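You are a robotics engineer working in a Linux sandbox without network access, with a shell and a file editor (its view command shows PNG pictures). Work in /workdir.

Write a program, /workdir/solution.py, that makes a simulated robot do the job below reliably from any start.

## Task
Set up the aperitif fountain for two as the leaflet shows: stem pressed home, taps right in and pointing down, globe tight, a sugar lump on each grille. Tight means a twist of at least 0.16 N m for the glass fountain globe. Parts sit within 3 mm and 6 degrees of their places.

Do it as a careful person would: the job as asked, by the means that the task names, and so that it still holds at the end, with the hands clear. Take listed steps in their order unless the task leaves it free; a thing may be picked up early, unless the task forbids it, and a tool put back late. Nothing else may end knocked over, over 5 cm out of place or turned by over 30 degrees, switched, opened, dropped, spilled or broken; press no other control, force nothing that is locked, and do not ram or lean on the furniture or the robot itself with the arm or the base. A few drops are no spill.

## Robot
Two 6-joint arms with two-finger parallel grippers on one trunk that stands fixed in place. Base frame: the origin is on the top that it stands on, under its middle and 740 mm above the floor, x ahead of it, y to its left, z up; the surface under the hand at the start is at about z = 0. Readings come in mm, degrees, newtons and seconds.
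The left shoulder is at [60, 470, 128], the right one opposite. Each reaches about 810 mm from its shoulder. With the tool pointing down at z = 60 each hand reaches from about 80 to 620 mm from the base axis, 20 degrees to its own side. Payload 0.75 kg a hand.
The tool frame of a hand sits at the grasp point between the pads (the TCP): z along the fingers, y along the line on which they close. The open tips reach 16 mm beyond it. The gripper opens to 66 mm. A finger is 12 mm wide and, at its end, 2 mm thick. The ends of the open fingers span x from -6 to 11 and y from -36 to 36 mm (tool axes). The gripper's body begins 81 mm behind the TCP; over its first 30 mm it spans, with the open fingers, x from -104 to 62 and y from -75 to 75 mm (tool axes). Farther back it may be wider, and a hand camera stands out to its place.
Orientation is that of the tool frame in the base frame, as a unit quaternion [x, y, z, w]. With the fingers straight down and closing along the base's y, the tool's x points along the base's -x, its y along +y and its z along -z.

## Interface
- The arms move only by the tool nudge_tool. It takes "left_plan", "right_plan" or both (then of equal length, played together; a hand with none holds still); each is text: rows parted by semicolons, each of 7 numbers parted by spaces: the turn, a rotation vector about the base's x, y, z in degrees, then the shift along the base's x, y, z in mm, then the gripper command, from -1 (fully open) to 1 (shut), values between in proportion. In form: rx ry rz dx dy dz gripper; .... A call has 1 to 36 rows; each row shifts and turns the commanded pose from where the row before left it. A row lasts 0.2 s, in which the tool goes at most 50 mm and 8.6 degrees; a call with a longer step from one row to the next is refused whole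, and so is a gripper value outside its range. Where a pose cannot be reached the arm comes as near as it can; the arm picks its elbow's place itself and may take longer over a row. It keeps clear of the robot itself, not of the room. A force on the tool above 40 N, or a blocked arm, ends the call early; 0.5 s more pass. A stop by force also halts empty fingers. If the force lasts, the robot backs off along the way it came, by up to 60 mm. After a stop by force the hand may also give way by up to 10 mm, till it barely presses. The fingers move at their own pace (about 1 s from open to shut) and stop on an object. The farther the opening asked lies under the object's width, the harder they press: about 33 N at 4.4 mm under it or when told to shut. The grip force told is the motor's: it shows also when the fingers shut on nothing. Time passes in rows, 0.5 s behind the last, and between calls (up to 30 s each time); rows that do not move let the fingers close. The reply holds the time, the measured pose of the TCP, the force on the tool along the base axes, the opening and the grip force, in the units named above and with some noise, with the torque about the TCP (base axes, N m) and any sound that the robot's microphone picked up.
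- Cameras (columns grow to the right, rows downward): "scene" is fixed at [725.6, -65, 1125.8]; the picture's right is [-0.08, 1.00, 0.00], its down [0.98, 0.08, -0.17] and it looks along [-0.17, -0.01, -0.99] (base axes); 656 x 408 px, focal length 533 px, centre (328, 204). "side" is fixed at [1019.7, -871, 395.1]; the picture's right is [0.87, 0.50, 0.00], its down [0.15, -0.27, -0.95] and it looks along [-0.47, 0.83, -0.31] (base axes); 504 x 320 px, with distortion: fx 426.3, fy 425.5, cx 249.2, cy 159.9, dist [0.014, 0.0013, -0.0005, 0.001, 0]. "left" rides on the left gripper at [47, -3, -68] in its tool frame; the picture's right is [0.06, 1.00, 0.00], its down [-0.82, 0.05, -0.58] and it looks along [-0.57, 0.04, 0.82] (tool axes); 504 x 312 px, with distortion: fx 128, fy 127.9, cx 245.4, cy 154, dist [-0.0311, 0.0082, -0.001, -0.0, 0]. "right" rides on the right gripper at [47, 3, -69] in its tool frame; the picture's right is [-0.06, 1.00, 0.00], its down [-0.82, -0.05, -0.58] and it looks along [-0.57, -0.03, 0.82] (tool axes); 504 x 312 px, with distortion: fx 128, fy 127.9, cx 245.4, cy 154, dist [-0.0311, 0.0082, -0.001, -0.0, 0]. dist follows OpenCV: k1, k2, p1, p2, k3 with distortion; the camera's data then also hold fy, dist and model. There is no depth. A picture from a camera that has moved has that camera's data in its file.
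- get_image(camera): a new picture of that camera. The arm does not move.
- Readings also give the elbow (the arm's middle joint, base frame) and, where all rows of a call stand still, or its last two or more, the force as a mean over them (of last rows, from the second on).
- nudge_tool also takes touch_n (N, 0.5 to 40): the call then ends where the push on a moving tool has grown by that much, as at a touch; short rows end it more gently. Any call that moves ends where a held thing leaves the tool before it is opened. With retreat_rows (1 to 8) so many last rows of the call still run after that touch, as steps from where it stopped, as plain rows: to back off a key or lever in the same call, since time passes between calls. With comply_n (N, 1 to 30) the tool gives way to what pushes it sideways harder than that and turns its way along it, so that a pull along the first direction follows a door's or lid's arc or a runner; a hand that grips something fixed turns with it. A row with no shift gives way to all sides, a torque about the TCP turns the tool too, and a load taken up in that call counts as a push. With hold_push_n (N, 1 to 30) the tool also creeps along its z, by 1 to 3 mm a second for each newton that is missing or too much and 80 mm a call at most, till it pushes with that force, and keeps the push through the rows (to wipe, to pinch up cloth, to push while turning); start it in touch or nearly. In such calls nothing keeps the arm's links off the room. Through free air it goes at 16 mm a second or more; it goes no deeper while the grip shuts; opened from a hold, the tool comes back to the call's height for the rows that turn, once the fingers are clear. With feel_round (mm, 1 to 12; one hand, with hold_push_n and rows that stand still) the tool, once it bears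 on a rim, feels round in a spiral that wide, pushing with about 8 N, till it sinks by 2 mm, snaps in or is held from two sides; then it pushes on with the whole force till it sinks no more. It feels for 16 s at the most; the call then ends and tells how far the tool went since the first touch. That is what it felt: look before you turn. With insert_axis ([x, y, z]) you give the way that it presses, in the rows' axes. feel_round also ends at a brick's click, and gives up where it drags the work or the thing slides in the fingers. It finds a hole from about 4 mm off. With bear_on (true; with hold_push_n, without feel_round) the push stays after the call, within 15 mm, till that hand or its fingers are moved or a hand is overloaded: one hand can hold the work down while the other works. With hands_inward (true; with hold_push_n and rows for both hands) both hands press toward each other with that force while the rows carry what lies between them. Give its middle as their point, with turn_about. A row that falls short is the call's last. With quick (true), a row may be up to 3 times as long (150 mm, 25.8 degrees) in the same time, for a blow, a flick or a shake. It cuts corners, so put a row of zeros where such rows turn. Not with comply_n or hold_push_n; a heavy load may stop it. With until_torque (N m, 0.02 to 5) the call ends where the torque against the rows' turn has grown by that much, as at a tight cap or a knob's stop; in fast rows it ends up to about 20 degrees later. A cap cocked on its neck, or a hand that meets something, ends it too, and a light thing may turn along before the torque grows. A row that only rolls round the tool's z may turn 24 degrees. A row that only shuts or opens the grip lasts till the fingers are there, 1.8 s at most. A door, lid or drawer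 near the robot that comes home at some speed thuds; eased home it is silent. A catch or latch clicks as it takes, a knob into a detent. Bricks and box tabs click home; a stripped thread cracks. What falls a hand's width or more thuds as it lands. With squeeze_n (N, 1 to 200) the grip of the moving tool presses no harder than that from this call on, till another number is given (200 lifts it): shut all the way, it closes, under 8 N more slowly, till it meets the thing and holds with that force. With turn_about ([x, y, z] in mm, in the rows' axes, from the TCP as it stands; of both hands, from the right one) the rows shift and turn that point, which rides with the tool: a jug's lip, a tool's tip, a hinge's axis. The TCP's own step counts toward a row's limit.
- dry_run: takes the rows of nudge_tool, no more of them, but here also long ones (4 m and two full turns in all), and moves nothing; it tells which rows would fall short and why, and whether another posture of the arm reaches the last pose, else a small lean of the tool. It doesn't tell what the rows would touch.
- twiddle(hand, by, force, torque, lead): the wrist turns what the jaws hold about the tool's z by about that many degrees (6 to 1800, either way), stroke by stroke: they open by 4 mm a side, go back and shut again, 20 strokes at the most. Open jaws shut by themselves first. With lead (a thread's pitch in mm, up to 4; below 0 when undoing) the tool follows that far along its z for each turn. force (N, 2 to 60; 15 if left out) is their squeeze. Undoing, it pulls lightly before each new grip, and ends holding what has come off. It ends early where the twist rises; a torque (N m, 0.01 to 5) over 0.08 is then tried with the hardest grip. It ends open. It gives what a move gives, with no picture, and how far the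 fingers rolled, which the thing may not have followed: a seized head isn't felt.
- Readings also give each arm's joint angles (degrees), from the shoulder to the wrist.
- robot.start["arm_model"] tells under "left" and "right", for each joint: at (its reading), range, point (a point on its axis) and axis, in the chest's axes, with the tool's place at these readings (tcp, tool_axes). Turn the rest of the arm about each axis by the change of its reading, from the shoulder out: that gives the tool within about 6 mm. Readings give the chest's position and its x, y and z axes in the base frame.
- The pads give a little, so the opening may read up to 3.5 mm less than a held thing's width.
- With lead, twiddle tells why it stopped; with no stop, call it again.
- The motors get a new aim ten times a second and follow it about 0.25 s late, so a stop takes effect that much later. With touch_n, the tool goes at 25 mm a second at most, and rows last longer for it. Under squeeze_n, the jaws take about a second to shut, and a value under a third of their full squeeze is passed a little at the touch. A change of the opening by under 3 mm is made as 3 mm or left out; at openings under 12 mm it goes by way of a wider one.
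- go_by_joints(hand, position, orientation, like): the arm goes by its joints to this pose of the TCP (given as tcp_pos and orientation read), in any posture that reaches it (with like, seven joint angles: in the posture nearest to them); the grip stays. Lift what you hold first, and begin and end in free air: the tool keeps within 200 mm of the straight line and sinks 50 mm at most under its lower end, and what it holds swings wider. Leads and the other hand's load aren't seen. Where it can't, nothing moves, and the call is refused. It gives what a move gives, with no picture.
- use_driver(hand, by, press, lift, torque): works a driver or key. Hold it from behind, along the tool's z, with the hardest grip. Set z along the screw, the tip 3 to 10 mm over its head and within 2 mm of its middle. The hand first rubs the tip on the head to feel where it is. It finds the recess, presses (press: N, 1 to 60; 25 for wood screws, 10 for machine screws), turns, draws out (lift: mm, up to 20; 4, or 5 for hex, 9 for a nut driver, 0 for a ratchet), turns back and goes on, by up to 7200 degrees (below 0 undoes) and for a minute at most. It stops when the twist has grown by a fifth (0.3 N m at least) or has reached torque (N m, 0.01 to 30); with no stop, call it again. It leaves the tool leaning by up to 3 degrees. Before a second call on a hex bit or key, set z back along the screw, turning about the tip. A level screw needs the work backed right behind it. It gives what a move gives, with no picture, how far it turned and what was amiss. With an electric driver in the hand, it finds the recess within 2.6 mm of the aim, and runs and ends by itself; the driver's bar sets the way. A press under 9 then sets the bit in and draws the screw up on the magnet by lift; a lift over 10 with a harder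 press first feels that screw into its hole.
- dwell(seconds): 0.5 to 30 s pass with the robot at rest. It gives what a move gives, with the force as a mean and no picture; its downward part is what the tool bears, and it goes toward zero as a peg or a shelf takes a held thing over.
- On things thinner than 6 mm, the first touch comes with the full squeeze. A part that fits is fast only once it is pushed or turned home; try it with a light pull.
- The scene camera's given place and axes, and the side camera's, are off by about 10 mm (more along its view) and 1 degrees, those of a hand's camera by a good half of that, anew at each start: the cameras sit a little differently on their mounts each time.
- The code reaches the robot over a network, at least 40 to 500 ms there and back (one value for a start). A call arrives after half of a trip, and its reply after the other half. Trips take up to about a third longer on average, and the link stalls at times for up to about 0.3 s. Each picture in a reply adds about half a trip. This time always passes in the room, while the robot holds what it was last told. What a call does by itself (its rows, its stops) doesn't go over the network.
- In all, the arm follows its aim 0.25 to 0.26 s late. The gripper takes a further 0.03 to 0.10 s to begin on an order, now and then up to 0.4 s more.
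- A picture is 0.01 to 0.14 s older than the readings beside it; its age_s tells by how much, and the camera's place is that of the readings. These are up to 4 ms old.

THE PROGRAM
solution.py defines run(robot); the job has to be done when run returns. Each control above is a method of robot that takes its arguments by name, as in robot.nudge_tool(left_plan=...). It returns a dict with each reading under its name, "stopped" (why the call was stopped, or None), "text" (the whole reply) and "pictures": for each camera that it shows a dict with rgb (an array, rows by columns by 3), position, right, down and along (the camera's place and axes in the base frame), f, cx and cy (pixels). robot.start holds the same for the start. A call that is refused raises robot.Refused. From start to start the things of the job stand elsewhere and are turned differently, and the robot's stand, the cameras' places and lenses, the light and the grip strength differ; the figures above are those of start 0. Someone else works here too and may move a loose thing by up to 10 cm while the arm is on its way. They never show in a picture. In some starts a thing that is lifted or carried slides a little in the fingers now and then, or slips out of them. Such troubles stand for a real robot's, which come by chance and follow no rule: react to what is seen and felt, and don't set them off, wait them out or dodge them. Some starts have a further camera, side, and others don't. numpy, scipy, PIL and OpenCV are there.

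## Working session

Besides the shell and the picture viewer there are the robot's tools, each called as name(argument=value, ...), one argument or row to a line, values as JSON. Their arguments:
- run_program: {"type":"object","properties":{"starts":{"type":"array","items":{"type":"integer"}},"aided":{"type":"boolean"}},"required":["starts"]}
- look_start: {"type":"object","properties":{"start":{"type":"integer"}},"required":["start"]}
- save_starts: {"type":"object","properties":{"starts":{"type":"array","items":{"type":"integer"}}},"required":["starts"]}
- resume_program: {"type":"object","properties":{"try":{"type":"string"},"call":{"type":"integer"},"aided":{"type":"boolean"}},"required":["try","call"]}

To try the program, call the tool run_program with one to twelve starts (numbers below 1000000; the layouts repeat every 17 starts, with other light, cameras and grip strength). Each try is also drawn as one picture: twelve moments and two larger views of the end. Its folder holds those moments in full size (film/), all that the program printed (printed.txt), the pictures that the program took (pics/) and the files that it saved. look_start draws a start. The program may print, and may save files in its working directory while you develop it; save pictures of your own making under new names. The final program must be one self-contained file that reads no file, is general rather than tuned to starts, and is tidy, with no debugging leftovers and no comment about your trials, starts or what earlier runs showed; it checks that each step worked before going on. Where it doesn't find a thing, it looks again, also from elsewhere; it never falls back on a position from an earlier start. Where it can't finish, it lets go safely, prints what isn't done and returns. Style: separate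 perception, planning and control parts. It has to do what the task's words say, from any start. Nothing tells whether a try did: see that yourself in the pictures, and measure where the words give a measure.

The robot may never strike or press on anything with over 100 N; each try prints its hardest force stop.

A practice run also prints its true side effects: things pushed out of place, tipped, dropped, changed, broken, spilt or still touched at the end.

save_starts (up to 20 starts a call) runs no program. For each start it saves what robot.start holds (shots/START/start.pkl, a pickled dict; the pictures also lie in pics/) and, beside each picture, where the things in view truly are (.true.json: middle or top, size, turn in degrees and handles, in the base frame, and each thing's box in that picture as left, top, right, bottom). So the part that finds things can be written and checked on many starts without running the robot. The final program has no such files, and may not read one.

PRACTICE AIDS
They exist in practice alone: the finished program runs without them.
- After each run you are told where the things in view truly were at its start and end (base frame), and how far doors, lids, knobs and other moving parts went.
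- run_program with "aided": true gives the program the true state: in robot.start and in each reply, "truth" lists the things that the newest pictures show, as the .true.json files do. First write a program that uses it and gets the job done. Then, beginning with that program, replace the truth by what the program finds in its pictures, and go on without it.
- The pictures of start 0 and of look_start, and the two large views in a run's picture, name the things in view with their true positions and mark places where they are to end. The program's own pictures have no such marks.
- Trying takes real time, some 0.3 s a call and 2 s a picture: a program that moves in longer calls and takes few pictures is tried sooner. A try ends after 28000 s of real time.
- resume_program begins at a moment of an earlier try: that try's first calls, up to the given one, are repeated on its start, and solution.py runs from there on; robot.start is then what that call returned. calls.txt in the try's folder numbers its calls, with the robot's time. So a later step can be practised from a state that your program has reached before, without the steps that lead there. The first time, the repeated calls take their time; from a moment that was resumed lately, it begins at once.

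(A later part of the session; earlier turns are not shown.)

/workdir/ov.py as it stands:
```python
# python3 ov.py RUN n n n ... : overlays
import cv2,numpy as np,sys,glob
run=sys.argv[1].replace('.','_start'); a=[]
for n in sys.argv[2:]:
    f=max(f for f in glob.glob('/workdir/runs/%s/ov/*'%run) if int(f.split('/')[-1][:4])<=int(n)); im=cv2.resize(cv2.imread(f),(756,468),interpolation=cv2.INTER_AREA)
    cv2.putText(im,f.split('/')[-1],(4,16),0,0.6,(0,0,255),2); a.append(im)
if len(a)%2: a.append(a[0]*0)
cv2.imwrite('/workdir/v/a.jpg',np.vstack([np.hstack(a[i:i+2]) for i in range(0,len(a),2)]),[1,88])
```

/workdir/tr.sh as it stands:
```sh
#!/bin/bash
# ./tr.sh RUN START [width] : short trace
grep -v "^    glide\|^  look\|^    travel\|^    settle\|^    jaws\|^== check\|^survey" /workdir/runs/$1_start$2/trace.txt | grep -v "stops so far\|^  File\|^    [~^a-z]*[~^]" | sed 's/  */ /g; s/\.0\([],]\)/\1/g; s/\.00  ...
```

```bash
cd /workdir; awk '/^choose lump/{f=1} f' runs/032_start8/trace.txt | head -40 | cut -c1-220 | sed 's/  */ /g'; cat src/04_parts2.py | sed -n 75,189p
```

```text
choose lump right cost 3.31 width 27 tilt 50.15 xup 0.77
 travel 250 l q [ -0. -20. 100. 0. 90. -0.] miss 
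 travel 251 r q [ -7. 33. 88. 45. 65. -109.] miss [ 0.4 1.6 0.2 0.1 -0. -0.1]
 look 252 right board:0.42 board:0.53 tap:0.14 lump:0.81 (0.8s)
 glide 253 r miss [-1.2 0.8 -0.1 0.1 -0.1 0.3] push 0.00 F [-0.3 -0.2 -0.6] T [0.05 0.06 0.05] gap 42.20 sur [ 0.15 0.49 -0.21 0.1 -0.14 0.09]
 look 254 right board:0.53 board:0.58 tap:0.11 lump:0.70 (0.7s)
 settle 255 r 0.6 [-0.5 -0.2 -0.3 0.1 0.1 -0.5]
 glide 256 r miss [ 1. -0.2 1.6 0. -0.1 -0.1] push 0.00 F [-3.5 -0.2 0.3] T [ 0.02 -0.03 0.02] gap 42.20 sur [ 0.21 0.47 -0.04 0.2 -0.18 -0.29]
 settle 257 r 0.8 [ 0.7 0. 0.4 -0.1 -0.1 -0.1]
 jaws 258 (0, 8) gap 26.60 grip 6.80
 glide 259 r miss [-0.2 0.7 -1.4 0.2 0.2 0. ] push 0.00 F [ 0.2 0.8 -2.6] T [ 0.01 -0.04 -0.08] gap 26.60 sur [ 0.1 -1.31 -0.36 -0.24 0.06 0.21]
 look 260 right board:0.48 board:0.58 globe:0.30 lump:0.59 key:0.45 (1.1s)
lifted 260 lump [ 0.3 0.2 0.5 -0.9 -0.1 0.9] 0.59 [562.0, -372.0, 53.0] -12.00 90 est [ 571.18 -362.07 53.47] 168.07 91.49
 travel 262 r q [41. 49. 43. 48. 83. 94.] miss [-1.1 -1.5 -0. -0.2 0.5 0.2]
 look 263 right board:0.49 board:0.45 plinth:0.70 grille:0.33 grille:0.80 stem:0.37 globe:0.30 glass:0.28 lump:0.79 (1.2s)
 glide 264 r miss [ 0.4 -0.3 -1. -0.2 0.3 -0.1] push 0.00 F [2.1 1.7 0.1] T [0. 0.01 0.01] gap 26.60 sur [ 0.2 -0.72 0.62 -0.16 -0.46 -0.08]
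 travel 265 l q [ 27. 18. 104. 83. 56. -53.] miss 
 look 266 right board:0.49 board:0.41 plinth:0.75 grille:0.33 grille:0.69 stem:0.45 globe:0.22 glass:0.15 lump:0.67 (0.9s)
 look 267 left board:0.45 plinth:0.57 grille:0.48 stem:0.40 globe:0.37 glass:0.28 lump:0.65 (1.4s)
 measured 267 [401.0, 34.0, 126.0] -150.00 1 est [403.72 40.54 127.14] 31.42 0.16
 settle 269 r 0.7 [-0.4 -0.5 0.5 0.1 -0. 0.1]
 look 270 right board:0.54 board:0.43 plinth:0.73 grille:0.34 grille:0.65 stem:0.42 globe:0.26 glass:0.16 lump:0.65 (1.0s)
 look 271 left board:0.42 plinth:0.57 grille:0.48 stem:0.39 globe:0.40 glass:0.44 lump:0.67 (1.3s)
 measured 271 [400.0, 34.0, 117.0] -150.00 1 est [403.34 40.7 118.3 ] 31.71 0.94
 settle 273 r 0.7 [ 0.5 0.1 0.6 0.5 -0. -0.3]
 glide 274 r miss [-0.3 -0.4 0.2 0.3 0.1 -0.1] push 0.00 F [-5.6 -4.6 -0.7] T [ 0.04 0. -0.04] gap 26.60 sur [ 0.3 1.67 -1.37 -0.6 0.55 0.65]
 glide 275 r miss [-0.3 -0.4 1.9 0.4 -0.1 0.1] push 0.00 F [-2.2 -2.2 0.9] T [ 0.02 0.05 -0.02] gap 26.60 sur [ 0.17 1.52 -0.65 -0.39 0.15 0.48]
 glide 276 r miss [-1. 0. -1.3 -0.1 0. -0.1] push 1.50 F [-5.1 -4.5 -0.1] T [ 0.04 -0.07 -0.09] gap 26.60 sur [ 0.13 1.44 -1.02 -0.09 0.41 0.35]
 pressed 276 left -0.38 push 1.50 
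 glide 277 r miss [-0.6 1. 1.6 0.3 0.2 -0.3] push 0.00 F [2.2 1.3 6. ] T [-0.01 0.07 0.06] gap 26.60 sur [ 0. 1.44 0.22 -0.24 0.15 -0.18]
 glide 278 r miss [-0.2 0.9 3. 0.6 -0.1 -0. ] push 0.00 F [-4.3 -2.6 1.3] T [ 0.02 0.04 -0.05] gap 26.60 sur [-0.2 1.56 -0.6 -0.59 0.35 0.03]
 pressed 278 left 5.38 push 0.00 
home 278 [-0.44 1.45 0.38 0.48 -0.37 -0.03] False
inside 278 [-0.44 1.45 0.38 0.48 -0.37 -0.03]
 jaws 280 (35.6,) gap 35.50 grip 0.10
 glide 281 r miss [-0.7 -0.1 0.4 0.2 0.3 0.2] push 0.00 F [ 0.2 2. -2.4] T [ 0.07 0.01 -0.05] gap 35.50 sur [-0.09 -1.29 -0.5 -0.49 -0.11 0.37]
 look 282 left board:0.37 plinth:0.58 grille:0.43 stem:0.41 globe:0.44 glass:0.33 lump:0.78 (0.9s)
 look 283 right board:0.50 board:0.42 plinth:0.66 grille:0.38 grille:0.71 stem:0.39 globe:0.20 glass:0.34 lump:0.55 (0.9s)
 travel 284 l q [ 62. 13. 102. -50. 31. 40.] miss 
 look 285 left board:0.55 plinth:0.65 grille:0.37 grille:0.58 stem:0.65 globe:0.48 tap:0.20 glass:0.28 glass:0.19 lump:0.45 (1.3s)
    middle: np.ndarray
    axis: np.ndarray            # along which they shut
    width: float
    cost: float = 0
    roll: tuple = (0, 0, 0)     # the axis of a round piece


def around(middle, axis, first, width, cost, angles):
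    """Pinches across a round piece, with the closing axis turned from the first by some angles."""
    return [Pinch(middle, apply(turn(axis, angle), first), width, cost, axis) for angle in angles]


HALF_TURN, ROUND = turn(Z, [0, 180]), turn(Z, np.arange(0, 360, 15))

PLINTH = Kind("plinth", plinth_shape(), "pale", 0.33, pinches=[Pinch(32 * Z, X, 33.8), Pinch(32 * Z, Y, 27.4)])
BOARDS = (Kind("stem board", board_shape(1), "blue"), Kind("globe board", board_shape(-1), "blue"))
LEAFLET = Kind("leaflet", leaflet_shape(), "pale")
STEM = Kind("stem", stem_shape(), "pale", 0.35, [Y], [X, Z], alike=HALF_TURN,
            pinches=around(101 * Z, Z, X, 14.4, 0, range(0, 180, 15)) + [Pinch(144 * Z, X, 44, 0.7), Pinch(144 * Z, Y, 24.8, 0.7)])
GLASS = Kind("glass", glass_shape(), "green", 0.22, [Z], [leaning(15), X], [Pinch(69 * Z, Y, 51.7)], ROUND)
GRILLE = Kind("grille", grille_shape(), "pale", 0.42, [Z], [leaning(17)], [Pinch(12 * Z, Y, 58.4)], ROUND)
LUMP = Kind("sugar lump", Shape(1.5).box(27, 18, -5.8, 5.8), "pale", 0.45, [Z], [Y, X],
            [Pinch(3.5 * Z, Y, 18), Pinch(3.5 * Z, X, 27, 0.2)], turn([0 * Z, X, Y, Z], 180))
TAP = Kind("tap", tap_shape(), "brass", 0.35, [Y, -Y, leaning(15)], [Z, -Z],
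           around(23 * X, X, Y, 11.3, 0.2, range(0, 180, 15))
           + [pinch for angle in range(-45, 46, 15) for pinch in around([BARREL_X, 0, 1.5], Z, Y, 20, (angle / 42) ** 2, [angle])])
KEY = Kind("key", key_shape(), "dark", 0.33, [[0.3, 1, 0], [-0.3, 1, 0]], [Z, Y, -Z], alike=HALF_TURN,
           pinches=around(24 * Z, Z, Y, 14, 0, (-15, 0, 15)) + [Pinch(25.2 * Z, X, 27.4, 0.3)] + around(8 * Z, Z, Y, 8, 2, range(0, 180, 30)))
GLOBE = Kind("globe", globe_shape(), "green", 0.42, [Z, leaning(55)], [leaning(103), leaning(113)], [Pinch(96 * Z, Y, 56)], ROUND)
FLAT = (PLINTH, *BOARDS)


@dataclasses.dataclass
class Fit:
    """How a kind of part is handled and goes into its seat."""
    way: np.ndarray     # out of the seat, in the part's axes
    tip: np.ndarray     # the point that goes in first
    depth: float        # how far it goes in
    inside: float       # how near to home it has to get to be surely past the seat's mouth
    play: float         # how far off the middle it can sit there
    probe: float        # the push with which it seeks the mouth, in N
    force: float        # the most push with which it goes home, in N
    squeeze: float      # in N
    weight: float       # in N
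    thread: float = 0   # the last part of the way, which it has to be screwed
    beyond: float = 5   # how far past home the hand may press

    @property
    def deep(self):
        return self.depth > 10


FITS = {STEM: Fit(Z, 2 * Z, 16, 12.5, 0.3, 4.5, 30, 200, 1.5),
        GLASS: Fit(Z, 0 * Z, 5, 2.5, 0.8, 3, 1.5, 18, 0.8),
        GRILLE: Fit(Z, 0 * Z, 7, 3.5, 1.5, 1.5, 1.5, 15, 0.3),
        LUMP: Fit(Z, -5.8 * Z, 3, 3.5, 1.5, 1.5, 0, 8, 0),
        TAP: Fit(X, -17.3 * X, 17.3, 13.5, 0.5, 3, 6, 200, 0.4, beyond=1.6),
        KEY: Fit(Z, 0 * Z, 15.5, 12, 0.4, 3, 12, 200, 0.1),
        GLOBE: Fit(Z, 0 * Z, 11, 8, 0.3, 1.5, 1.5, 200, 2, thread=6),
        PLINTH: Fit(Z, 0 * Z, 0, 0, 0, 0, 0, 200, 6)}
TIGHT = 0.2     # the twist that makes the globe tight with some to spare, in N m


@dataclasses.dataclass(eq=False)
class Seat:
    """A place for a kind of part on the thing that takes it."""
    kind: Kind
    host: object
    local: np.ndarray
    unscrewed: float = 0    # how much of the way is still to be screwed
    part: object = None     # the part that is in it
    done: bool = False      # whether that has been seen to sit right
    mendings: int = 0       # how often it had to be put right

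    def pose(self):
        return self.host.pose() @ self.local

    def way(self):
        """The direction out of it."""
        return self.pose()[:3, :3] @ FITS[self.kind].way

    def offset(self, part):
        """Where the tip of a part is from its place, in the seat's axes."""
        tip = FITS[self.kind].tip
        return apply(inverse(self.pose()) @ part.pose(), tip) - tip

    def height(self, part):
        """How far a part still has to go in."""
        return self.offset(part) @ FITS[self.kind].way

    def aside(self, part):
        return self.offset(part) - self.height(part) * FITS[self.kind].way

    def holds(self, part):
        """Whether a part sits well within the limits of the task, leaving aside what has to be screwed."""
        off = distance(part.pose(), self.pose())[1] if self.kind.alike is not ROUND else angle_between(part.pose()[:3, 2], self.way())
        return norm(self.aside(part)) < 2.3 and self.height(part) < 1.5 + self.unscrewed and off < 4.5

    def rests_on(self, other):
        """Whether its part stands on that of another seat."""
        return self.host is other.host and norm((place(self.local) - place(other.local))[:2]) < 1 and self.local[2, 3] > other.local[2, 3]

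    def holding(self, part, height, aside=0):
        """The TCP that holds a part, as it lies in the fingers, at some height before its place."""
        return self.pose() @ shift(FITS[self.kind].way * height + aside) @ inverse(part.local)


# The leaflet's steps in their order: the part, the kind of thing that takes it, and its places on each of those.
STEPS = ((STEM, PLINTH, [shift(20.3 * Z)]),
         (GLASS, PLINTH, shift([[RING_X, 0, SLAB], [-RING_X, 0, SLAB]])),
         (GRILLE, PLINTH, shift([[RING_X, 0, 94.5], [-RING_X, 0, 94.5]])),
         (LUMP, PLINTH, shift([[RING_X, 0, 110], [-RING_X, 0, 110]])),
         (TAP, STEM, HALF_TURN @ shift([HEAD_END, 0, TAP_HEIGHT])),
         (KEY, TAP, [shift([BARREL_X, 0, -3.2])]),
         (GLOBE, STEM, [shift(HEAD_TOP * Z)]))
```

```bash
cd /workdir; cat src/06_belief.py
```

```text
class Belief:
    """The joint uncertainty of everything that is estimated: an extended Kalman filter."""

    SIZE = 180

    def __init__(self):
        self.error = np.zeros(self.SIZE)
        self.covariance = np.zeros((self.SIZE, self.SIZE))
        self.members = []

    def claim(self, member, sigma):
        first = self.members[-1].slot.stop if self.members else 0
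        self.members.append(member)
        member.slot = slice(first, first + len(sigma))
        self.forget(member.slot, np.diag(np.square(sigma)))

    def forget(self, slot, covariance):
        self.covariance[slot], self.covariance[:, slot] = 0, 0
        self.covariance[slot, slot] = covariance

    def propose(self, link, information, pull):
        """Tries the error that best explains a measured motion; link takes errors to that motion."""
        cross = self.covariance @ link.T
        gain = np.linalg.inv(np.eye(len(link)) + information @ link @ cross)
        self.error = cross @ gain @ (pull + information @ link @ self.error)

    def accept(self, link, information):
        cross = self.covariance @ link.T
        self.covariance -= cross @ np.linalg.solve(np.eye(len(link)) + information @ link @ cross, information) @ cross.T
        self.covariance = (self.covariance + self.covariance.T) / 2
        for member in self.members:
            member.absorb(self.error[member.slot])
        self.discard()

    def discard(self):
        self.error = np.zeros(self.SIZE)


class Frame:
    """A pose that is estimated, relative to a parent or to the room."""

    def __init__(self, belief, local, sigma, parent=None):
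        self.belief, self.local, self.parent = belief, local, parent
        belief.claim(self, sigma)

    def absorb(self, error):
        self.local = nudged(self.local, error) if error.any() else self.local

    def pose(self):
        error = self.belief.error[self.slot]
        local = nudged(self.local, error) if error.any() else self.local
        return self.parent.pose() @ local if self.parent else local

    def motion(self):
        """The motion of space with which it moves for each error of the belief, as columns."""
        if not self.parent:
            columns, outer = np.zeros((6, self.belief.SIZE)), np.eye(4)
        else:
            columns, outer = self.parent.motion(), self.parent.pose()
        columns[:, self.slot] += carried(outer) @ twists(self.local)
        return columns

    def _spread(self, sigma, axes):
        """The covariance of steps of that size in some axes, which are given in the room."""
        if axes is None:
            return np.diag(np.square(sigma))
        inner = inverse(self.parent.pose()) @ axes if self.parent else axes
        steps = np.linalg.solve(twists(self.local), carried(inner) @ twists(np.eye(4))) * sigma
        return steps @ steps.T

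    def reset(self, parent, pose, sigma, axes=None):
        """Puts it at a pose in the room, from now on carried by that parent."""
        self.parent = parent
        self.local = inverse(parent.pose()) @ pose if parent else pose
        self.belief.forget(self.slot, self._spread(sigma, axes))

    def loosen(self, sigma, axes=None):
        self.belief.covariance[self.slot, self.slot] += self._spread(sigma, axes)

    def doubt(self, other, point):
        """How uncertain the place of a point on it is, seen from another frame."""
        link = self.motion() - other.motion()
        link = link[:3] + np.cross(link[3:].T, point).T
        return np.sqrt(np.trace(link @ self.belief.covariance @ link.T))


class Linkage:
    """The true place of an arm's end: each joint is read with an offset, and the arm stands shifted."""

    def __init__(self, belief, arm):
        self.belief, self.arm = belief, arm
        self.values = np.zeros(9)
        self.joints, self.rest = np.zeros(6), np.eye(4)
        belief.claim(self, [0.7, 0.7, 0.7, 3, 3, 3, 9, 9, 5])

    @property
    def offsets(self):
        return (self.values + self.belief.error[self.slot])[:6]

    @property
    def stand(self):
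        return shift((self.values + self.belief.error[self.slot])[6:])

    def absorb(self, error):
        self.values = self.values + error

    def read(self, joints, tcp):
        self.joints, self.rest = joints, inverse(self.arm.tcp(joints)) @ tcp

    def pose(self):
        return self.stand @ self.arm.tcp(self.joints + self.offsets) @ self.rest

    def motion(self):
        columns = np.zeros((6, self.belief.SIZE))
        columns[:, self.slot] = np.hstack([carried(self.stand) @ self.arm.joint_twists(self.joints + self.offsets),
                                           np.eye(6)[:, :3]])
        return columns


class Tool(Frame):
    """The true TCP. It wanders a little about the end of its linkage as the arm moves."""

    WANDER = np.array([0.9, 0.9, 0.9, 0.2, 0.2, 0.2])
    OPEN = 66.0

    def __init__(self, belief, arm):
        super().__init__(belief, np.eye(4), self.WANDER, Linkage(belief, arm))
        self.gap = self.OPEN

    def read(self, joints, tcp, gap):
        kept = np.exp(-np.abs(joints - self.parent.joints).sum() / 60)
        self.local = nudged(np.eye(4), kept * difference(self.local, np.eye(4)))
        self.belief.covariance[self.slot] *= kept
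        self.belief.covariance[:, self.slot] *= kept
        self.loosen(self.WANDER * np.sqrt(1 - kept ** 2))
        self.parent.read(joints, tcp)
        self.gap = gap

    def fingers(self):
        return [(shape, self.pose() @ shift(Y * side * self.gap / 2)) for side, shape in FINGERS.items()]


class Body(Frame):
    """A thing in the room."""

    def __init__(self, belief, kind, pose, sigma):
        super().__init__(belief, pose, sigma)
        self.kind, self.shape = kind, kind.shape
        self.known = True       # false while it has to be looked for
        self.match = None       # the share of its edges that the last picture showed where expected
        self.inspected = False  # whether it has been seen from close by since it was last moved

    def middle(self):
        return apply(self.pose(), self.shape.middle)

    def seen(self):
        return (self.match or 0) > self.kind.least_match


def cross_entropy(score, size, spreads, count=300):
    """The best point of a score over standard normal variables, sought with ever sharper responses."""
    random = np.random.default_rng(0)
    mean, covariance = np.zeros(size), np.eye(size) * 1.5
    for spread in spreads:
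        samples = random.multivariate_normal(mean, covariance, count)
        samples[0] = mean
        elite = samples[np.argsort(-score(samples, spread))[:count // 12]]
        mean, covariance = elite.mean(0), np.cov(elite.T) * 1.3 + np.eye(size) * 2e-4
    return mean


def sight(body, camera, picture, blockers):
    """Fits a body's edges in a picture and lets the belief learn from it if they match.

    Gives the share of the edges that match, or None if too little of the body is in view.
    """
    belief = body.belief
    picture.pose = camera.pose()
    edges = Edges(picture, body.shape, body.pose(), blockers)
    if edges.count < 14:
        return None
    link = body.motion() - camera.motion()
    values, vectors = np.linalg.eigh(link @ belief.covariance @ link.T)
    root = vectors * np.sqrt(np.maximum(values, 1e-14))
    blur = np.sqrt(np.mean(np.square(edges.rows(body.pose()) @ root).sum(1)))
    if blur > 1.6:
        centre = shift(body.middle())
        steps = np.linalg.solve(twists(centre), root)
        thinned = slice(None, None, 1 + edges.count // 120)
        points, normals = apply(inverse(centre) @ body.pose(), edges.local[thinned]), edges.normals[thinned]

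        def score(samples, spread):
            pixels = picture.pixels(apply(inverse(picture.pose) @ nudged(centre, samples @ steps.T), points))
            return edges.layer.respond(pixels, normals, spread).mean(1) - 0.003 * np.square(samples).sum(1)

        best = cross_entropy(score, 6, [s for s in (6, 6, 4, 4, 2, 2, 1, 1) if s < 1.3 * blur])
        belief.error = belief.covariance @ link.T @ np.linalg.lstsq(root.T, best, rcond=None)[0]
    for reach, width in ((5, 2.2), (3, 1.2), (2, 0.8))[int(blur < 0.8):]:
        picture.pose = camera.pose()
        edges = Edges(picture, body.shape, body.pose(), blockers)
        if edges.count < 10:
            belief.discard()
            return None
        edges.search(reach)
        for _ in range(2):
            information, pull = edges.information(body.pose(), width)
            belief.propose(link, information, pull)
            picture.pose = camera.pose()
    match = edges.match(body.pose())
    surprise = norm(np.linalg.lstsq(root, link @ belief.error, rcond=None)[0])
    if match > body.kind.least_match and surprise < 6.5:
        belief.accept(link, information)
    else:
        belief.discard()
        match = min(match, body.kind.least_match)
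    picture.pose = camera.pose()
    return match
```

```bash
cd /workdir; ./tr.sh 032 13 | grep -v "^ pressed\|^ measured" | head -90
```

```text
 slow plan_plinth 6s
drag right 0.14 [-60. 0. -30.]
dragged [-4.38 1.24 0.58] [455, -19, 19] -50 0 est [457.25 -21.76 18.77] -50.18 0.15
 fit 33 stem True 0.57 [401, 262, 20] 125 89 est [402.7 260.09 21.55] 125.66 89.27
 fit 33 glass True 0.53 [514, 201, 49] 10 0 est [515.91 196.65 48.51] 2.91 0.94
choose stem left cost 2.09 width 44 tilt 0 xup 0.00
lifted 41 stem [ 0.1 0.4 2.8 10.4 0.1 0.3] 0.56 [402, 262, 50] 125 79 est [403.31 259.25 50.86] 124.91 79.20
put down 55 [343, 544, 30] -108 78 est [342.81 539.76 12.45] -108.03 90.09
 fit 59 stem True 0.50 [340, 545, 15] -108 92 est [340.93 541.95 16.37] -108.07 91.45
choose stem left cost 1.56 width 14.40 tilt 60.01 xup 0.87
lifted 67 stem [-0.5 0.1 -0.8 0. 0.2 1.1] 0.53 [339, 544, 58] -108 91 est [339.38 540.92 59.19] -107.88 91.49
 # 92 ['heard: snap']
home 92 [ 0.56 -0.13 0.17 -0.02 -0.36 0.04] True
inside 92 [ 0.56 -0.13 0.17 -0.02 -0.36 0.04]
CONFIRM 97 stem True [ 0. -0.3 0. 0.3 0. 0.3] [455, -19, 104] -49 0 plinth [455, -19, 19] -49.00
 fit 102 glass True 0.39 [514, 201, 49] 10 0 est [515.8 197.16 49.13] 1.25 1.18
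 fit 107 glass True 0.44 [609, -187, 49] 37 0 est [ 611.87 -190.65 48.6 ] 2.20 1.64
 fit 107 key True 0.49 [512, -180, 23] 101 0 est [ 514.73 -184.7 22.11] 101.18 0.57
choose glass right cost 0 width 51.70 tilt 39.97 xup -0.64
lifted 115 glass [ 0.1 -0.8 -1. 2.9 0.2 0.1] 0.34 [608, -187, 92] 37 0 est [ 611.58 -190.75 93.74] -117.94 2.01
home 130 [-1.19 1.41 0.41 0.42 0.43 -0.26] False
inside 130 [-1.19 1.41 0.41 0.42 0.43 -0.26]
CONFIRM 135 glass True [-0.1 0.4 0.7 -0.1 0.2 -0.5] [501, -73, 61] 120 0 plinth [455, -19, 19] -49.00
choose glass left cost 0 width 51.70 tilt 40.09 xup -0.64
lifted 144 glass [-0.2 -0.1 -0.1 0.3 -1.2 0. ] 0.45 [514, 202, 91] 10 0 est [516.98 198.63 90.95] -13.44 1.79
home 168 [ 1.98 0.55 2.87 0.14 -0.14 -0.1 ] False
inside 168 [ 1.98 0.55 2.87 0.14 -0.14 -0.1 ]
CONFIRM 173 glass True [-0.3 0.6 0.9 0.1 0.4 0. ] [410, 34, 61] -27 0 plinth [455, -19, 19] -49.00
 fit 178 grille True 0.73 [580, -386, 16] 88 0 est [ 582.56 -389.6 16.4 ] -3.65 1.10
 fit 178 tap True 0.50 [515, -300, 28] -88 1 est [ 517.38 -304.39 31.68] -88.24 3.67
 fit 178 lump True 0.79 [579, -456, 13] -102 28 est [ 581.6 -455.81 13.45] 81.40 7.36
 fit 184 grille False None [580, -386, 16] 88 0 est [ 412.23 -299.28 29.86] -175.77 14.99
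 fit 191 grille True 0.81 [645, 339, 13] -164 16 est [648.22 336.89 12.67] -168.60 16.81
 fit 191 tap True 0.67 [567, 398, 18] -160 15 est [569.16 395.09 18.38] -159.04 14.28
choose grille left cost 0.19 width 58.40 tilt 50.07 xup 0.77
lifted 201 grille [-0.2 0.4 -0.4 -3.6 -2. 0. ] 0.73 [644, 341, 57] -163 17 est [645.27 337.25 58.17] 73.12 19.90
home 219 [ 1.9 0.5 1.9 0.17 -0.66 -0.13] False
inside 219 [ 1.9 0.5 1.9 0.17 -0.66 -0.13]
CONFIRM 226 grille True [ 1.4 -0.9 -0.2 1.3 -0.3 -0.3] [411, 33, 103] 75 0 plinth [455, -19, 19] -49.00
choose grille right cost 0.54 width 58.40 tilt 29.95 xup 0.50
lifted 235 grille [-0.3 0.6 2.8 0.2 0.1 0. ] 0.81 [582, -386, 59] 88 0 est [ 584.3 -390.46 56.45] -63.55 0.73
home 253 [ 0.1 2.55 0.94 0.45 -0.04 -0.25] False
inside 253 [ 0.1 2.55 0.94 0.45 -0.04 -0.25]
CONFIRM 260 grille True [ 2.1 -0.5 -0.2 -0.5 0.1 0.1] [502, -73, 103] 102 0 plinth [455, -19, 19] -49.00
 fit 265 lump True 0.90 [579, -456, 13] -102 28 est [ 581.82 -460.16 13.12] 77.93 28.23
 fit 270 lump True 0.83 [586, 464, 12] -31 24 est [587.27 460.87 12.53] 149.08 24.57
 fit 270 tap True 0.60 [567, 398, 18] -160 15 est [569.21 394.41 18.45] -159.24 15.42
choose lump left cost 1.53 width 18 tilt 20.05 xup -0.34
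lifted 280 lump [ 0.8 0.1 0. -0.5 -1.2 -0.3] 0.83 [585, 465, 57] -32 23 est [587.92 460.59 57.06] -31.21 23.06
!!!! Trouble: the left hand cannot reach that far.
put down 297 [441, 339, 53] -139 47 est [442.06 333.63 15.56] -129.02 89.74
 fit 304 lump True 0.82 [448, 344, 14] -140 0 est [449.66 340.78 14.26] 40.06 1.17
 fit 304 key True 0.55 [479, 388, 23] -63 0 est [480.14 384.86 21.59] 118.70 11.76
choose lump left cost 1.69 width 18 tilt 20.06 xup -0.34
lifted 313 lump [ 0.5 0.1 -0. -0.8 -1.8 -0.4] 0.88 [448, 344, 57] -140 0 est [449.27 340.7 57.23] -139.71 1.84
!!!! Trouble: the left hand cannot reach that far.
!!!! Trouble: what the left hand pressed jammed or came loose in its fingers.
put down 337 [323, 256, 32] -101 2 est [324.75 251.22 3.99] 79.86 0.53
 fit 344 lump True 0.70 [323, 255, 6] -100 0 est [324.4 251.38 6.45] 78.29 1.51
choose lump left cost 1.65 width 18 tilt 20.07 xup -0.34
lifted 352 lump [ 0.8 -0. -0.7 -0.5 -0.6 1.2] 0.75 [323, 256, 51] -101 0 est [324.34 252.13 50.42] 78.15 0.75
home 369 [ 0.97 -0.21 0.41 -0.15 -0.3 0.04] False
inside 369 [ 0.97 -0.21 0.41 -0.15 -0.3 0.04]
CONFIRM 374 lump True [ 0.7 -0.3 0.1 -0.2 0.7 -0.1] [411, 33, 110] 129 0 plinth [455, -19, 19] -49.00
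choose lump right cost 5.08 width 27 tilt 39.92 xup -0.64
lifted 389 lump [-0.4 -0.3 3.5 0.3 -0.6 -0.8] 0.66 [578, -454, 55] -102 29 est [ 582.93 -458.9 55.11] -100.47 29.19
!!!! Trouble: a thing slipped out of the fingers.
 fit 399 lump False None [619, -353, 14] -89 0 est [ 616.84 -298.18 13.81] 0.01 0.01
 slow fit_lying 4s
 fit 403 lump False None [619, -353, 14] -89 0 est [ 700.94 -296.29 17.36] 46.88 97.95
 fit 409 lump True 0.79 [619, -353, 14] -89 0 est [ 622.88 -357.35 14.2 ] 90.20 2.04
choose lump right cost 4.04 width 27 tilt 10 xup -0.17
lifted 419 lump [-0.2 0.8 1.2 2.2 -1. 0. ] 0.83 [617, -354, 58] -90 0 est [ 621.62 -357.55 57.62] -90.18 1.65
put down 431 [562, -223, 37] 0 2 est [ 567.95 -224.87 12.44] -0.07 0.33
 fit 435 lump True 0.66 [565, -223, 14] 0 0 est [ 567.97 -225.94 13.84] 178.46 1.59
 fit 435 tap True 0.49 [515, -300, 28] -88 1 est [ 517.97 -305.73 28.95] -87.73 3.16
 fit 435 key True 0.48 [512, -180, 23] 101 0 est [ 514.78 -183.73 22.67] 96.04 1.14
choose lump right cost 2.55 width 27 tilt 39.93 xup -0.64
lifted 445 lump [-0.2 0.6 -0.7 0.9 -0.8 -0.4] 0.68 [565, -222, 57] -1 0 est [ 567.07 -224.72 57.44] -0.80 0.20
home 464 [ 0.04 0.51 -0.04 0.31 -0.12 0.18] False
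inside 464 [ 0.04 0.51 -0.04 0.31 -0.12 0.18]
CONFIRM 473 lump False [-2.4 -1.3 0.1 0.5 0.4 -0.2] [498, -71, 110] -50 0 plinth [455, -19, 19] -49.00
!!!! Trouble: the fingers did not get hold of the sugar lump as planned.
!!!! Trouble: the fingers did not get hold of the sugar lump as planned.
lifted 515 lump [ 1.2 -0.9 0.6 1.5 1.6 4.7] 0.77 [497, -73, 122] -64 0 est [500.3 -75.05 121.2 ] -58.23 2.11
home 531 [-0.28 -1.08 -0.92 0.31 -0.04 0.27] False
inside 531 [-0.28 -1.08 -0.92 0.31 -0.04 0.27]
CONFIRM 540 lump False [ 0.6 -4.1 0.3 0.5 -0.8 8.4] [498, -76, 110] -40 0 plinth [455, -19, 19] -49.00
lifted 552 lump [-0.1 0.6 0.9 2.3 -0.1 -0.8] 0.90 [495, -78, 118] -40 0 est [498.13 -79.45 117.87] -39.73 0.55
home 567 [-0.1 -1.36 -0.46 0.31 0.2 0.16] False
```

```bash
cd /workdir; awk '/^lifted 445/{f=1} /^CONFIRM 473/{print; f=0} f' runs/032_start13/trace.txt | cut -c1-200 | sed 's/  */ /g'; python3 ov.py 032.13 462 468 469 473
```

```text
lifted 445 lump [-0.2 0.6 -0.7 0.9 -0.8 -0.4] 0.68 [565.0, -222.0, 57.0] -1.00 0 est [ 567.07 -224.72 57.44] -0.80 0.20
 # 446 ['stops so far: 2, the hardest at 42 N']
 travel 446 r q [43. 24. 83. -5. 34. 6.] miss [ 1. 1.2 -0.8 -0. -0.3 0. ]
 look 447 right board:0.60 board:0.83 plinth:0.41 grille:0.77 grille:0.57 stem:0.56 glass:0.18 glass:0.19 lump:0.77 lump:0.63 (1.0s)
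 # 448 ['stops so far: 2, the hardest at 42 N']
 glide 448 r miss [-1. 2.2 0.8 -0. -0.3 0.4] push 0.00 F [-1.1 -1.6 -0.7] T [ 0.07 -0.1 -0.02] gap 26.60 sur [-0.09 0.41 0.24 0.04 -0.03 0.17]
 # 449 ['stops so far: 2, the hardest at 42 N']
 # 450 ['stops so far: 2, the hardest at 42 N']
 travel 450 l q [31. 38. 69. 71. 54. 26.] miss 
 look 451 right board:0.59 board:0.81 plinth:0.49 grille:0.78 grille:0.57 stem:0.55 glass:0.23 glass:0.15 lump:0.85 lump:0.69 (0.8s)
 look 452 left board:0.69 plinth:0.55 grille:0.63 grille:0.72 stem:0.64 glass:0.00 glass:0.38 lump:0.83 (1.2s)
 measured 452 [499.0, -71.0, 125.0] -49.00 0 est [502.41 -73.33 124.89] -49.18 0.18
 # 453 ['stops so far: 2, the hardest at 42 N']
 settle 453 r 0.4 [-0.5 -0.1 0.5 0.3 -0.3 -0.1]
 look 454 right board:0.61 board:0.77 plinth:0.52 grille:0.77 grille:0.62 stem:0.55 glass:0.19 glass:0.19 lump:0.88 lump:0.54 (0.9s)
 look 455 left board:0.68 plinth:0.55 grille:0.67 grille:0.70 stem:0.63 glass:0.01 glass:0.35 lump:0.78 (0.9s)
 measured 455 [499.0, -73.0, 119.0] -50.00 0 est [502.48 -75.81 118.56] -49.47 0.54
 # 456 ['stops so far: 2, the hardest at 42 N']
 # 457 ['stops so far: 2, the hardest at 42 N']
 # 458 ['stops so far: 2, the hardest at 42 N']
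 # 459 ['stops so far: 2, the hardest at 42 N']
 settle 459 r 0.6 [-0.6 0.1 0.4 0.1 -0.2 0.1]
 # 460 ['stops so far: 2, the hardest at 42 N']
 glide 460 r miss [-0.2 -0.3 1.1 0.2 -0.1 -0.3] push 0.00 F [-3.5 -2.5 -0.4] T [ 0.06 -0.05 0.01] gap 26.40 sur [-0.18 1.17 -0.52 0.35 0.21 -0.44]
 # 461 ['stops so far: 2, the hardest at 42 N']
 glide 461 r miss [-0.1 -0.2 1.9 0.2 -0.1 -0.3] push 0.00 F [-1.2 -1.6 0.3] T [-0.01 0.07 -0.02] gap 26.40 sur [-0.18 1.27 -0.4 0.34 0.14 -0.64]
 # 462 ['stops so far: 2, the hardest at 42 N']
 glide 462 r miss [ 0.1 -0.3 -1. -0. 0.2 -0.3] push 1.50 F [-3. -2.8 -0.9] T [ 0.06 -0.06 -0.04] gap 26.40 sur [-0.16 0.95 -0.37 0.35 -0.15 -0.61]
 # 463 ['stops so far: 2, the hardest at 42 N']
 glide 463 r miss [ 0.1 -0.6 -0.4 -0. -0. -0.4] push 1.50 F [1.8 1.9 3.3] T [-0.04 0.1 0. ] gap 26.40 sur [-0.15 1.04 0.31 0.42 -0.08 -0.6 ]
 pressed 463 left -2.02 push 1.50 
 # 464 ['stops so far: 2, the hardest at 42 N']
 glide 464 r miss [ 0.2 0.9 3. 0.1 -0.3 0.2] push 0.00 F [0. 1.5 3.2] T [-0.09 0.04 0. ] gap 26.40 sur [-0.25 1.2 0.56 0.4 -0.22 -0.31]
 pressed 464 left 4.96 push 0.00 
home 464 [ 0.04 0.51 -0.04 0.31 -0.12 0.18] False
inside 464 [ 0.04 0.51 -0.04 0.31 -0.12 0.18]
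 # 465 ['stops so far: 2, the hardest at 42 N']
 # 466 ['stops so far: 2, the hardest at 42 N']
 jaws 466 (35.4,) gap 35.50 grip 0.00
 # 467 ['stops so far: 2, the hardest at 42 N']
 glide 467 r miss [ 0.7 1.8 0.9 -0.2 -0.5 0. ] push 0.00 F [4.5 4. 0.4] T [ 0.03 -0.08 0.02] gap 35.50 sur [-0.05 -1.22 0.76 0.98 0.06 -0.62]
 look 468 left board:0.59 plinth:0.54 grille:0.58 grille:0.69 stem:0.62 glass:0.01 glass:0.32 lump:0.76 lump:0.86 (0.8s)
 look 469 right board:0.61 board:0.86 plinth:0.64 grille:0.54 grille:0.59 stem:0.55 glass:0.22 glass:0.32 lump:0.76 lump:0.71 (0.9s)
 # 470 ['stops so far: 2, the hardest at 42 N']
 travel 470 l q [31. 38. 71. 72. 55. 23.] miss 
 look 471 left board:0.66 plinth:0.52 grille:0.55 grille:0.70 stem:0.61 glass:0.01 glass:0.39 lump:0.68 lump:0.77 (0.7s)
 # 472 ['stops so far: 2, the hardest at 42 N']
 travel 472 r q [ 27. 30. 73. 51. 62. -82.] miss 
 look 473 right board:0.56 plinth:0.60 grille:0.54 grille:0.47 stem:0.56 glass:0.49 glass:0.20 lump:0.72 lump:0.58 (0.8s)
CONFIRM 473 lump False [-2.4 -1.3 0.1 0.5 0.4 -0.2] [498.0, -71.0, 110.0] -50.00 0 plinth [455.0, -19.0, 19.0] -49.00
```

```bash
cd /workdir; cat src/10_grasp.py
```

```text
PAD_X = 2.0         # the middle of the pads along the tool's x
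HOVER = 19.0        # how far before the mouth of its seat a carried part first stops
BACK_OFF = 38.0     # how far behind a grip the open hand begins and ends


def opening_for(width, taking=True):
    return min(width + (15 if taking else 8), Tool.OPEN)


@dataclasses.dataclass
class Grips:
    """Ways to take a thing, one in each row of the arrays, in the thing's axes."""
    poses: np.ndarray   # of the TCP
    widths: np.ndarray
    middles: np.ndarray
    rolls: np.ndarray   # the axis of the round piece that is held, else zero
    costs: np.ndarray

    def __getitem__(self, rows):
        return Grips(*(column[rows] for column in vars(self).values()))


@functools.cache
def grips(kind):
    """All grips in which the gripper touches a thing only with its pads."""
    turns = (turn(Z, [0, 180])[:, None] @ turn(Y, np.arange(0, 360, 10))).reshape(-1, 4, 4)
    found = []
    for pinch, depth in itertools.product(kind.pinches, (3, 8, 13) if kind is KEY else (3, 7, 11)):
        poses = frame(pinch.middle, pinch.axis, Z if abs(pinch.axis[2]) < 0.7 else X) @ turn(X, 90) @ turns @ shift([-PAD_X, 0, -depth])
        for gap, back, needed in ((pinch.width + 3.5, 0, 0), *((opening_for(pinch.width), back, 1.5) for back in (0, 10, 22))):
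            balls = gripper_balls(gap)
            room = kind.shape.clearance(apply(poses @ shift(-back * Z), balls[:, :3])) - balls[:, 3]
            poses = poses[np.all(room > needed + (balls[:, 4] > 2) * 3, 1)]
        found.extend((pose, pinch.width, pinch.middle, pinch.roll, pinch.cost + (depth - 3) ** 2 / 130) for pose in poses)
    return Grips(*(np.array(column) for column in zip(*found)))


def stop_costs(space, tools, width, way, taking, least_slack, limit):
    """The cost of taking or leaving a thing at each of some tool poses; way is the thing's shift from or to there."""
    opening, costs = opening_for(width, taking), np.full(tools.shape[:-2], np.inf)
    balls = gripper_balls(opening)
    chosen = (tools[..., 2, :3] @ balls[:, :3].T + tools[..., 2, 3:] - balls[:, 3] - balls[:, 4]).min(-1) > least_slack
    joints = space.postures(np.stack([tools[chosen], tools[chosen] @ shift(-BACK_OFF * Z), shift(way) @ tools[chosen]]))
    strain, slack = np.max(space.strain(joints) * [[1], [0.7], [0.7]], 0), np.full(chosen.sum(), 7.0)
    there, behind, under_way = joints
    for postures, gap in ((there, opening), ((2 * there + behind) / 3, opening), (behind, opening), (under_way, width)):
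        hopeful = (strain < np.broadcast_to(limit, costs.shape)[chosen]) & (slack > least_slack)
        slack = np.where(hopeful, slack, -np.inf)
        slack[hopeful] = np.minimum(slack[hopeful], space.slack(postures[hopeful], gap, most=7))
    costs[chosen] = np.where(slack > least_slack, strain + np.square((7 - slack) / 6) + 0.6 * np.maximum(-slack, 0), np.inf)
    return costs


def grip_costs(space, kind, choices, poses, way, taking, limit):
    """The costs of a stop for each grip, each pose of the thing, and each of its alike axes; a limit goes for each grip."""
    tools = poses[:, None] @ kind.alike @ choices.poses[:, None, None]
    costs, limit = np.full(tools.shape[:-2], np.inf), np.broadcast_to(limit, len(tools))
    for width in np.unique(choices.widths):
        rows = (choices.widths == width) & (limit > 0)
        costs[rows] = stop_costs(space, tools[rows], width, way, taking, -3.5 if taking else 0, limit[rows, None, None])
    return costs


def blindness(kind, in_tool):
    """A cost for holding a thing so that the hand's camera does not look toward its tip."""
    return np.clip((angle_between(apply(in_tool, FITS[kind].tip) - EYE, GAZE) - 36) / 10, 0, 1.5)


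@dataclasses.dataclass
class Transfer:
    """How one hand takes a thing to a goal. The thing's axes are first changed to alike ones."""
    cost: float
    side: str = None
    alike: np.ndarray = None
    grip: np.ndarray = None     # the TCP in the thing's axes
    middle: np.ndarray = None   # the point between the pads, in the tool's axes
    roll: np.ndarray = None     # the axis about which the thing can roll between the pads, in its own axes
    width: float = None
    goal: np.ndarray = None
    lift: np.ndarray = None     # the thing's first shift
    detour: bool = False        # whether the goal is only a stop on the way to a seat


def plan_transfer(space, kind, pose, goal, way, lift, limit):
    """The best way for one arm to take a thing from its pose to a goal, which it nears from way."""
    choices = grips(kind)
    costs = choices.costs + blindness(kind, inverse(choices.poses))
    taking = grip_costs(space, kind, choices, pose[None], lift, True, limit - costs)[:, 0]
    costs = costs + taking.min(1)
    leaving = grip_costs(space, kind, choices, goal[None], way, False, np.where(costs < limit, min(limit, 99) - costs, 0))[:, 0]
    costs = costs + leaving.min(1)
    row = costs.argmin()
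    if not costs[row] < limit:
        return Transfer(limit)
    grip, turned = choices[row], kind.alike[leaving[row].argmin()]
    return Transfer(costs[row], space.side, kind.alike[taking[row].argmin()] @ inverse(turned), turned @ grip.poses,
                    apply(inverse(grip.poses), grip.middles), apply(turned, grip.rolls), grip.widths, goal, lift)


def plan_either(room, part, goal, way, lift=45 * Z, limit=np.inf):
    """The best transfer of a part to a goal, by either hand."""
    best = Transfer(limit)
    for side in SIDES:
        plan = plan_transfer(Space(room, side, [part], alone=True), part.kind, part.pose(), goal, way, lift, best.cost)
        best = plan if plan.side else best
    return best


def approach(seat):
    return seat.way() * (FITS[seat.kind].depth + HOVER)


def plan_leaving(room, side, part, goals, way):
    """The best of some goals for a part as it lies in a hand: the cost, the goal, and the part's alike axes for it."""
    kind, space = part.kind, Space(room, side, alone=True)
    costs = stop_costs(space, goals[:, None] @ kind.alike @ inverse(part.local), space.tool.gap + 1, way, False, -1, 99)
    if len(goals) > 1:
        costs += angle_between((goals[:, None] @ kind.alike)[..., 2, :3], part.pose()[2, :3]) / 40
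    goal, alike = np.unravel_index(costs.argmin(), costs.shape)
    return costs.min(), goals[goal], inverse(kind.alike[alike])


def free_spots(room, part):
    """Spots on the table or a board with room for a part, spread over what the arms reach."""
    grid = GRID[::3, ::3]
    grid = grid + Z * room.ground(grid)[..., None]
    free = (grid[..., 0] > 200) & (grid[..., 0] < room.front - 60)
    free &= cv2.morphologyEx(grid[..., 2], cv2.MORPH_GRADIENT, disc(1)) == 0
    for shape, pose in room.clutter + [(body.shape, body.pose()) for body in room.bodies if body is not part and body.known]:
        for height in (7, 35):
            free[free] = shape.clearance(apply(inverse(pose), grid[free] + height * Z)) > 6
    roomy = 3 * CELL * cv2.distanceTransform(free.astype(np.uint8), cv2.DIST_L2, 5) - part.shape.radius
    merit = np.minimum(roomy, 40) + 3 * np.minimum(roomy, 8)
    spots = []
    for x, y, side in [(*wish, side) for wish in ((450, 330), (370, 130), (340, 30), (520, 200), (340, 250)) for side in (1, -1)]:
        spots.append(grid.reshape(-1, 3)[(merit - norm(grid - [x, side * y, 0]) / 5).argmax()])
        merit[norm(grid - spots[-1]) < 45] = -np.inf
    return np.array(spots)


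def plan_laying_down(room, side, part):
    """A pose on a free spot for a held part, firmly lying if that can be, and the part's alike axes for it."""
    spots = shift(free_spots(room, part))[:, None]
    for ups in (part.kind.rests, part.kind.ups, [part.pose()[2, :3]]):
        goals = (spots @ lying_poses(part.kind, 20, ups)).reshape(-1, 4, 4)
        cost, goal, alike = plan_leaving(room, side, part, goals, 25 * Z)
        if cost < 12:
            return goal, alike
    return None, None


def plan_detour(room, part, seat, limit):
    """A transfer that lays a part down elsewhere or otherwise, so that a hand can then take it to a seat.

    Where one such stop will not do, any stop that changes how the part lies serves as a beginning.
    """
    kind, choices, spaces = part.kind, grips(part.kind), [Space(room, side, [part], alone=True) for side in SIDES]

    def ends(pose, way, taking):
        return [choices.costs + grip_costs(space, kind, choices, pose[None], way, taking, 8).min((1, 2)) for space in spaces]

    def leg(known_ends, rests, way, taking):
        best = np.full(len(rests), np.inf)
        for space, costs in zip(spaces, known_ends):
            rows = np.flatnonzero(costs < 8)
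            rows = np.random.default_rng(0).permutation(rows)[:500]
            more = grip_costs(space, kind, choices[rows], rests, way, taking, 8).min(2, initial=np.inf)
            best = np.minimum(best, (costs[rows, None] + more).min(0, initial=np.inf))
        return best

    first, last = ends(part.pose(), 45 * Z, True), ends(seat.pose(), approach(seat), False)
    spots, best = sorted(free_spots(room, part), key=lambda spot: norm(spot - part.middle())), (limit, None)
    for count, (ups, spot) in enumerate(itertools.product((kind.rests, [part.pose()[2, :3]]), spots)):
        rests = shift(spot) @ lying_poses(kind, 36, ups)
        costs = leg(first, rests, 25 * Z, False)
        hopeful = costs < best[0]
        costs[hopeful] += np.minimum(leg(last, rests[hopeful], 45 * Z, True), 30 + 10 * (ups is not kind.rests))
        best = min(best, (costs.min(), rests[costs.argmin()]), key=lambda stop: stop[0])
        if best[1] is not None and best[0] < 3 + count / 2:
            break
    if best[1] is None:
        return Transfer(limit)
    return dataclasses.replace(plan_either(room, part, best[1], 25 * Z), cost=best[0], detour=True)


def plan_pairing(room, parts, seats):
    """Pairs parts with seats so that all can get there, if need be by a detour; gives the easiest pair and its transfer."""
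    plans = {(part, seat): plan_either(room, part, seat.pose(), approach(seat)) for part in parts for seat in seats}
    hard = {pair for pair, plan in plans.items() if plan.cost > 6}

    def cost(pair):
        return 6 if pair in hard else min(plans[pair].cost + 2 * plans[pair].detour, 60)

    while True:
        pairs = min((list(zip(order, seats)) for order in itertools.permutations(parts, len(seats))), key=lambda pairs: sum(map(cost, pairs)))
        unsettled = [pair for pair in pairs if pair in hard]
        if not unsettled:
            return *min(pairs, key=cost), plans[min(pairs, key=cost)]
        hard.remove(unsettled[0])
        detour = plan_detour(room, *unsettled[0], plans[unsettled[0]].cost - 2)
        plans[unsettled[0]] = detour if detour.side else plans[unsettled[0]]


def awkwardness(room, poses):
    """How hard it is for the arms to work at the two ends of the plinth, for each of some poses of it."""
    bearings = np.arange(-110, 111, 20)
    slants = turn(Z, bearings)[:, None] @ turn(Y, [200, 212, 226]) @ HALF_TURN[:, None, None]
    tools = (HALF_TURN @ shift([RING_X, 0, 135]))[:, None, None, None] @ slants
    past_the_stem = np.square(np.maximum(np.abs(bearings) - 90, 0) / 20)[:, None]
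    ends = []
    for side in SIDES:
        space = Space(room, side, [body for body in room.bodies if body.kind is not LEAFLET], alone=True)
        joints = space.postures(poses[:, None, None, None, None] @ tools)
        strain = space.strain(joints) + past_the_stem
        chosen = strain <= np.minimum(np.partition(strain.min(2), 2, axis=2)[:, :, None, 2:3], 6)
        strain[chosen] += np.square(np.maximum(7 - space.slack(joints[chosen], 30, most=7), 0) / 4)
        ends.append(np.minimum(np.where(chosen, strain, np.inf).min((2, 3)), 6).mean(2))
    left, right = ends
    return np.minimum((left + right[:, ::-1]).min(1), np.minimum(left, right).sum(1) + 3.5)


def plan_plinth(room, plinth):
    """A transfer that slides the plinth, as little as will do, to where the arms work well on it; None if it may stay."""
    steps = np.array(list(itertools.product(range(-120, 21, 20), range(-80, 81, 20), [0], [0], [0], range(-90, 91, 15))), float)
    outline = np.column_stack([rounded(250, 120, (45, 29)), np.full(28, 4)])
    rim = np.vstack([along(a, b, 8) for a, b in zip(outline, np.roll(outline, 1, 0))])
    obstacles = Space(room, "left", [plinth], alone=True).obstacles

    def clearance(step):
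        points = apply(nudged(plinth.pose(), step), np.vstack([rim, rim + 14 * Z]))
        return min(shape.clearance(apply(inverse(pose), points)).min() for shape, pose in obstacles)

    wanted = min(clearance(np.zeros(6)) - 1, 10)
    steps = np.array([step for step in steps if all(clearance(share * step) > wanted for share in np.linspace(1, 0, 7)[:-1])])
    goals = nudged(plinth.pose(), steps)
    costs = awkwardness(room, goals) + 0.6 * steps.any(1) + norm(steps) / 120
    least, best = costs[~steps.any(1)][0], None
    for i in np.argsort(costs)[:200]:
        if costs[i] < least:
            plan = plan_either(room, plinth, goals[i], 0 * Z, 0 * Z, min(2 * (least - costs[i]), 7))
            least, best = (costs[i] + plan.cost / 2, plan) if plan.side else (least, best)
    return best


def plan_stroke(space, pose, choices, way, costs=0):
    """The longest turn, clockwise about the z of a pose, that one of some grips on the globe allows; it comes from way.

    Gives that grip as it is at the beginning, and the angle.
    """
    step, count = 6, 60
    turned = turn(Z, -step * np.arange(count)) @ choices[:, None]
    joints = space.postures(pose @ turned)
    good = space.strain(joints) < 1.3
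    good[good] = space.slack(joints[good], Tool.OPEN) > 5
    onward = good & np.roll(good, -1, 1) & (np.abs(np.roll(joints, -1, 1) - joints).max(2) < 3 * step)
    runs = np.cumprod([np.roll(onward, -i, 1) for i in range(20)], 0)
    strains = np.minimum(space.strain(joints), 9)
    merit = sum(run * (1 - 0.4 * np.roll(strains, -i, 1)) for i, run in enumerate(runs))
    merit -= 8 * np.reshape(costs, (-1, 1)) + stop_costs(space, pose @ turned, grips(GLOBE).widths[0], way, True, 0, 9)
    row, first = np.unravel_index(merit.argmax(), merit.shape)
    return turned[row, first], step * runs[:, row, first].sum() * np.isfinite(merit.max())
```

```bash
cd /workdir; cat zz.py | head -40; python3 zz.py LUMP 45 032.13:454 032.13:455 032.13:468 032.13:469 032.13:471 032.13:473
```

```text
# python3 zz.py KIND half run:n ... : zoom on the body of that kind nearest to the view axis, after the look
exec(open('/workdir/dev.py').read()); load_common()
tiles=[]; kind=BY_WORD.get(sys.argv[1],PLINTH); H=float(sys.argv[2])
for a in sys.argv[3:]:
    run,n=a.split(':'); run=run if '_' in run else run.replace('.','_start'); room,P,T=snap(run,int(n)); room.see(P); P.pose=room.cameras[P.camera].pose()
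    g=next((x for x in room.of_kind(kind) if x.parent in room.tools.values()),None) or min(room.of_kind(kind),key=lambda b:norm(b.middle()-place(P.pose))*(1+angle_between(b.middle()-place(P.pose),P.pose[:3,2])/60))
    uv=P.project(g.middle()); half=P.focal[0]*H/norm(g.middle()-place(P.pose))
    marks=[(Edges(P,b.shape,b.pose(),room.blockers(P.camera,b)).pixels,(0,0,255) if b is g else (0,200,0)) for b in room.bodies if b.known and b.kind is not LEAFLET]
    marks+=[(Edges(P,sh,po).pixels,(255,255,0)) for t in room.tools.values() for sh,po in t.fingers()]
    if os.environ.get('ONE'): tiles.append(zoom(P,uv,half,int(os.environ['ONE']),marks,label='%s %s %s'%(a,P.camera,g.match and round(g.match,2)))); continue
    if os.environ.get('GREEN'):
        Q=copy.copy(P); Q.rgb=np.clip(P.greenery.image*1.6+50,0,255); tiles+=[zoom(P,uv,half,340,label='%s %s %s'%(a,P.camera,g.match and round(g.match,2))),zoom(Q,uv,half,340,marks[:0]+[m for m in marks if m[1][2]==255 and m[1][0]==0])]; continue
    tiles+=[zoom(P,uv,half,340,label='%s %s %s'%(a,P.camera,g.match and round(g.match,2))),zoom(P,uv,half,340,marks)]
sheet(tiles,min(len(tiles),1400//tiles[0].shape[0]))
```

```bash
cd /workdir; python3 zz.py lump 45 032.13:454 032.13:455 032.13:468 032.13:469 032.13:471 032.13:473
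```

```text
(no output)
```

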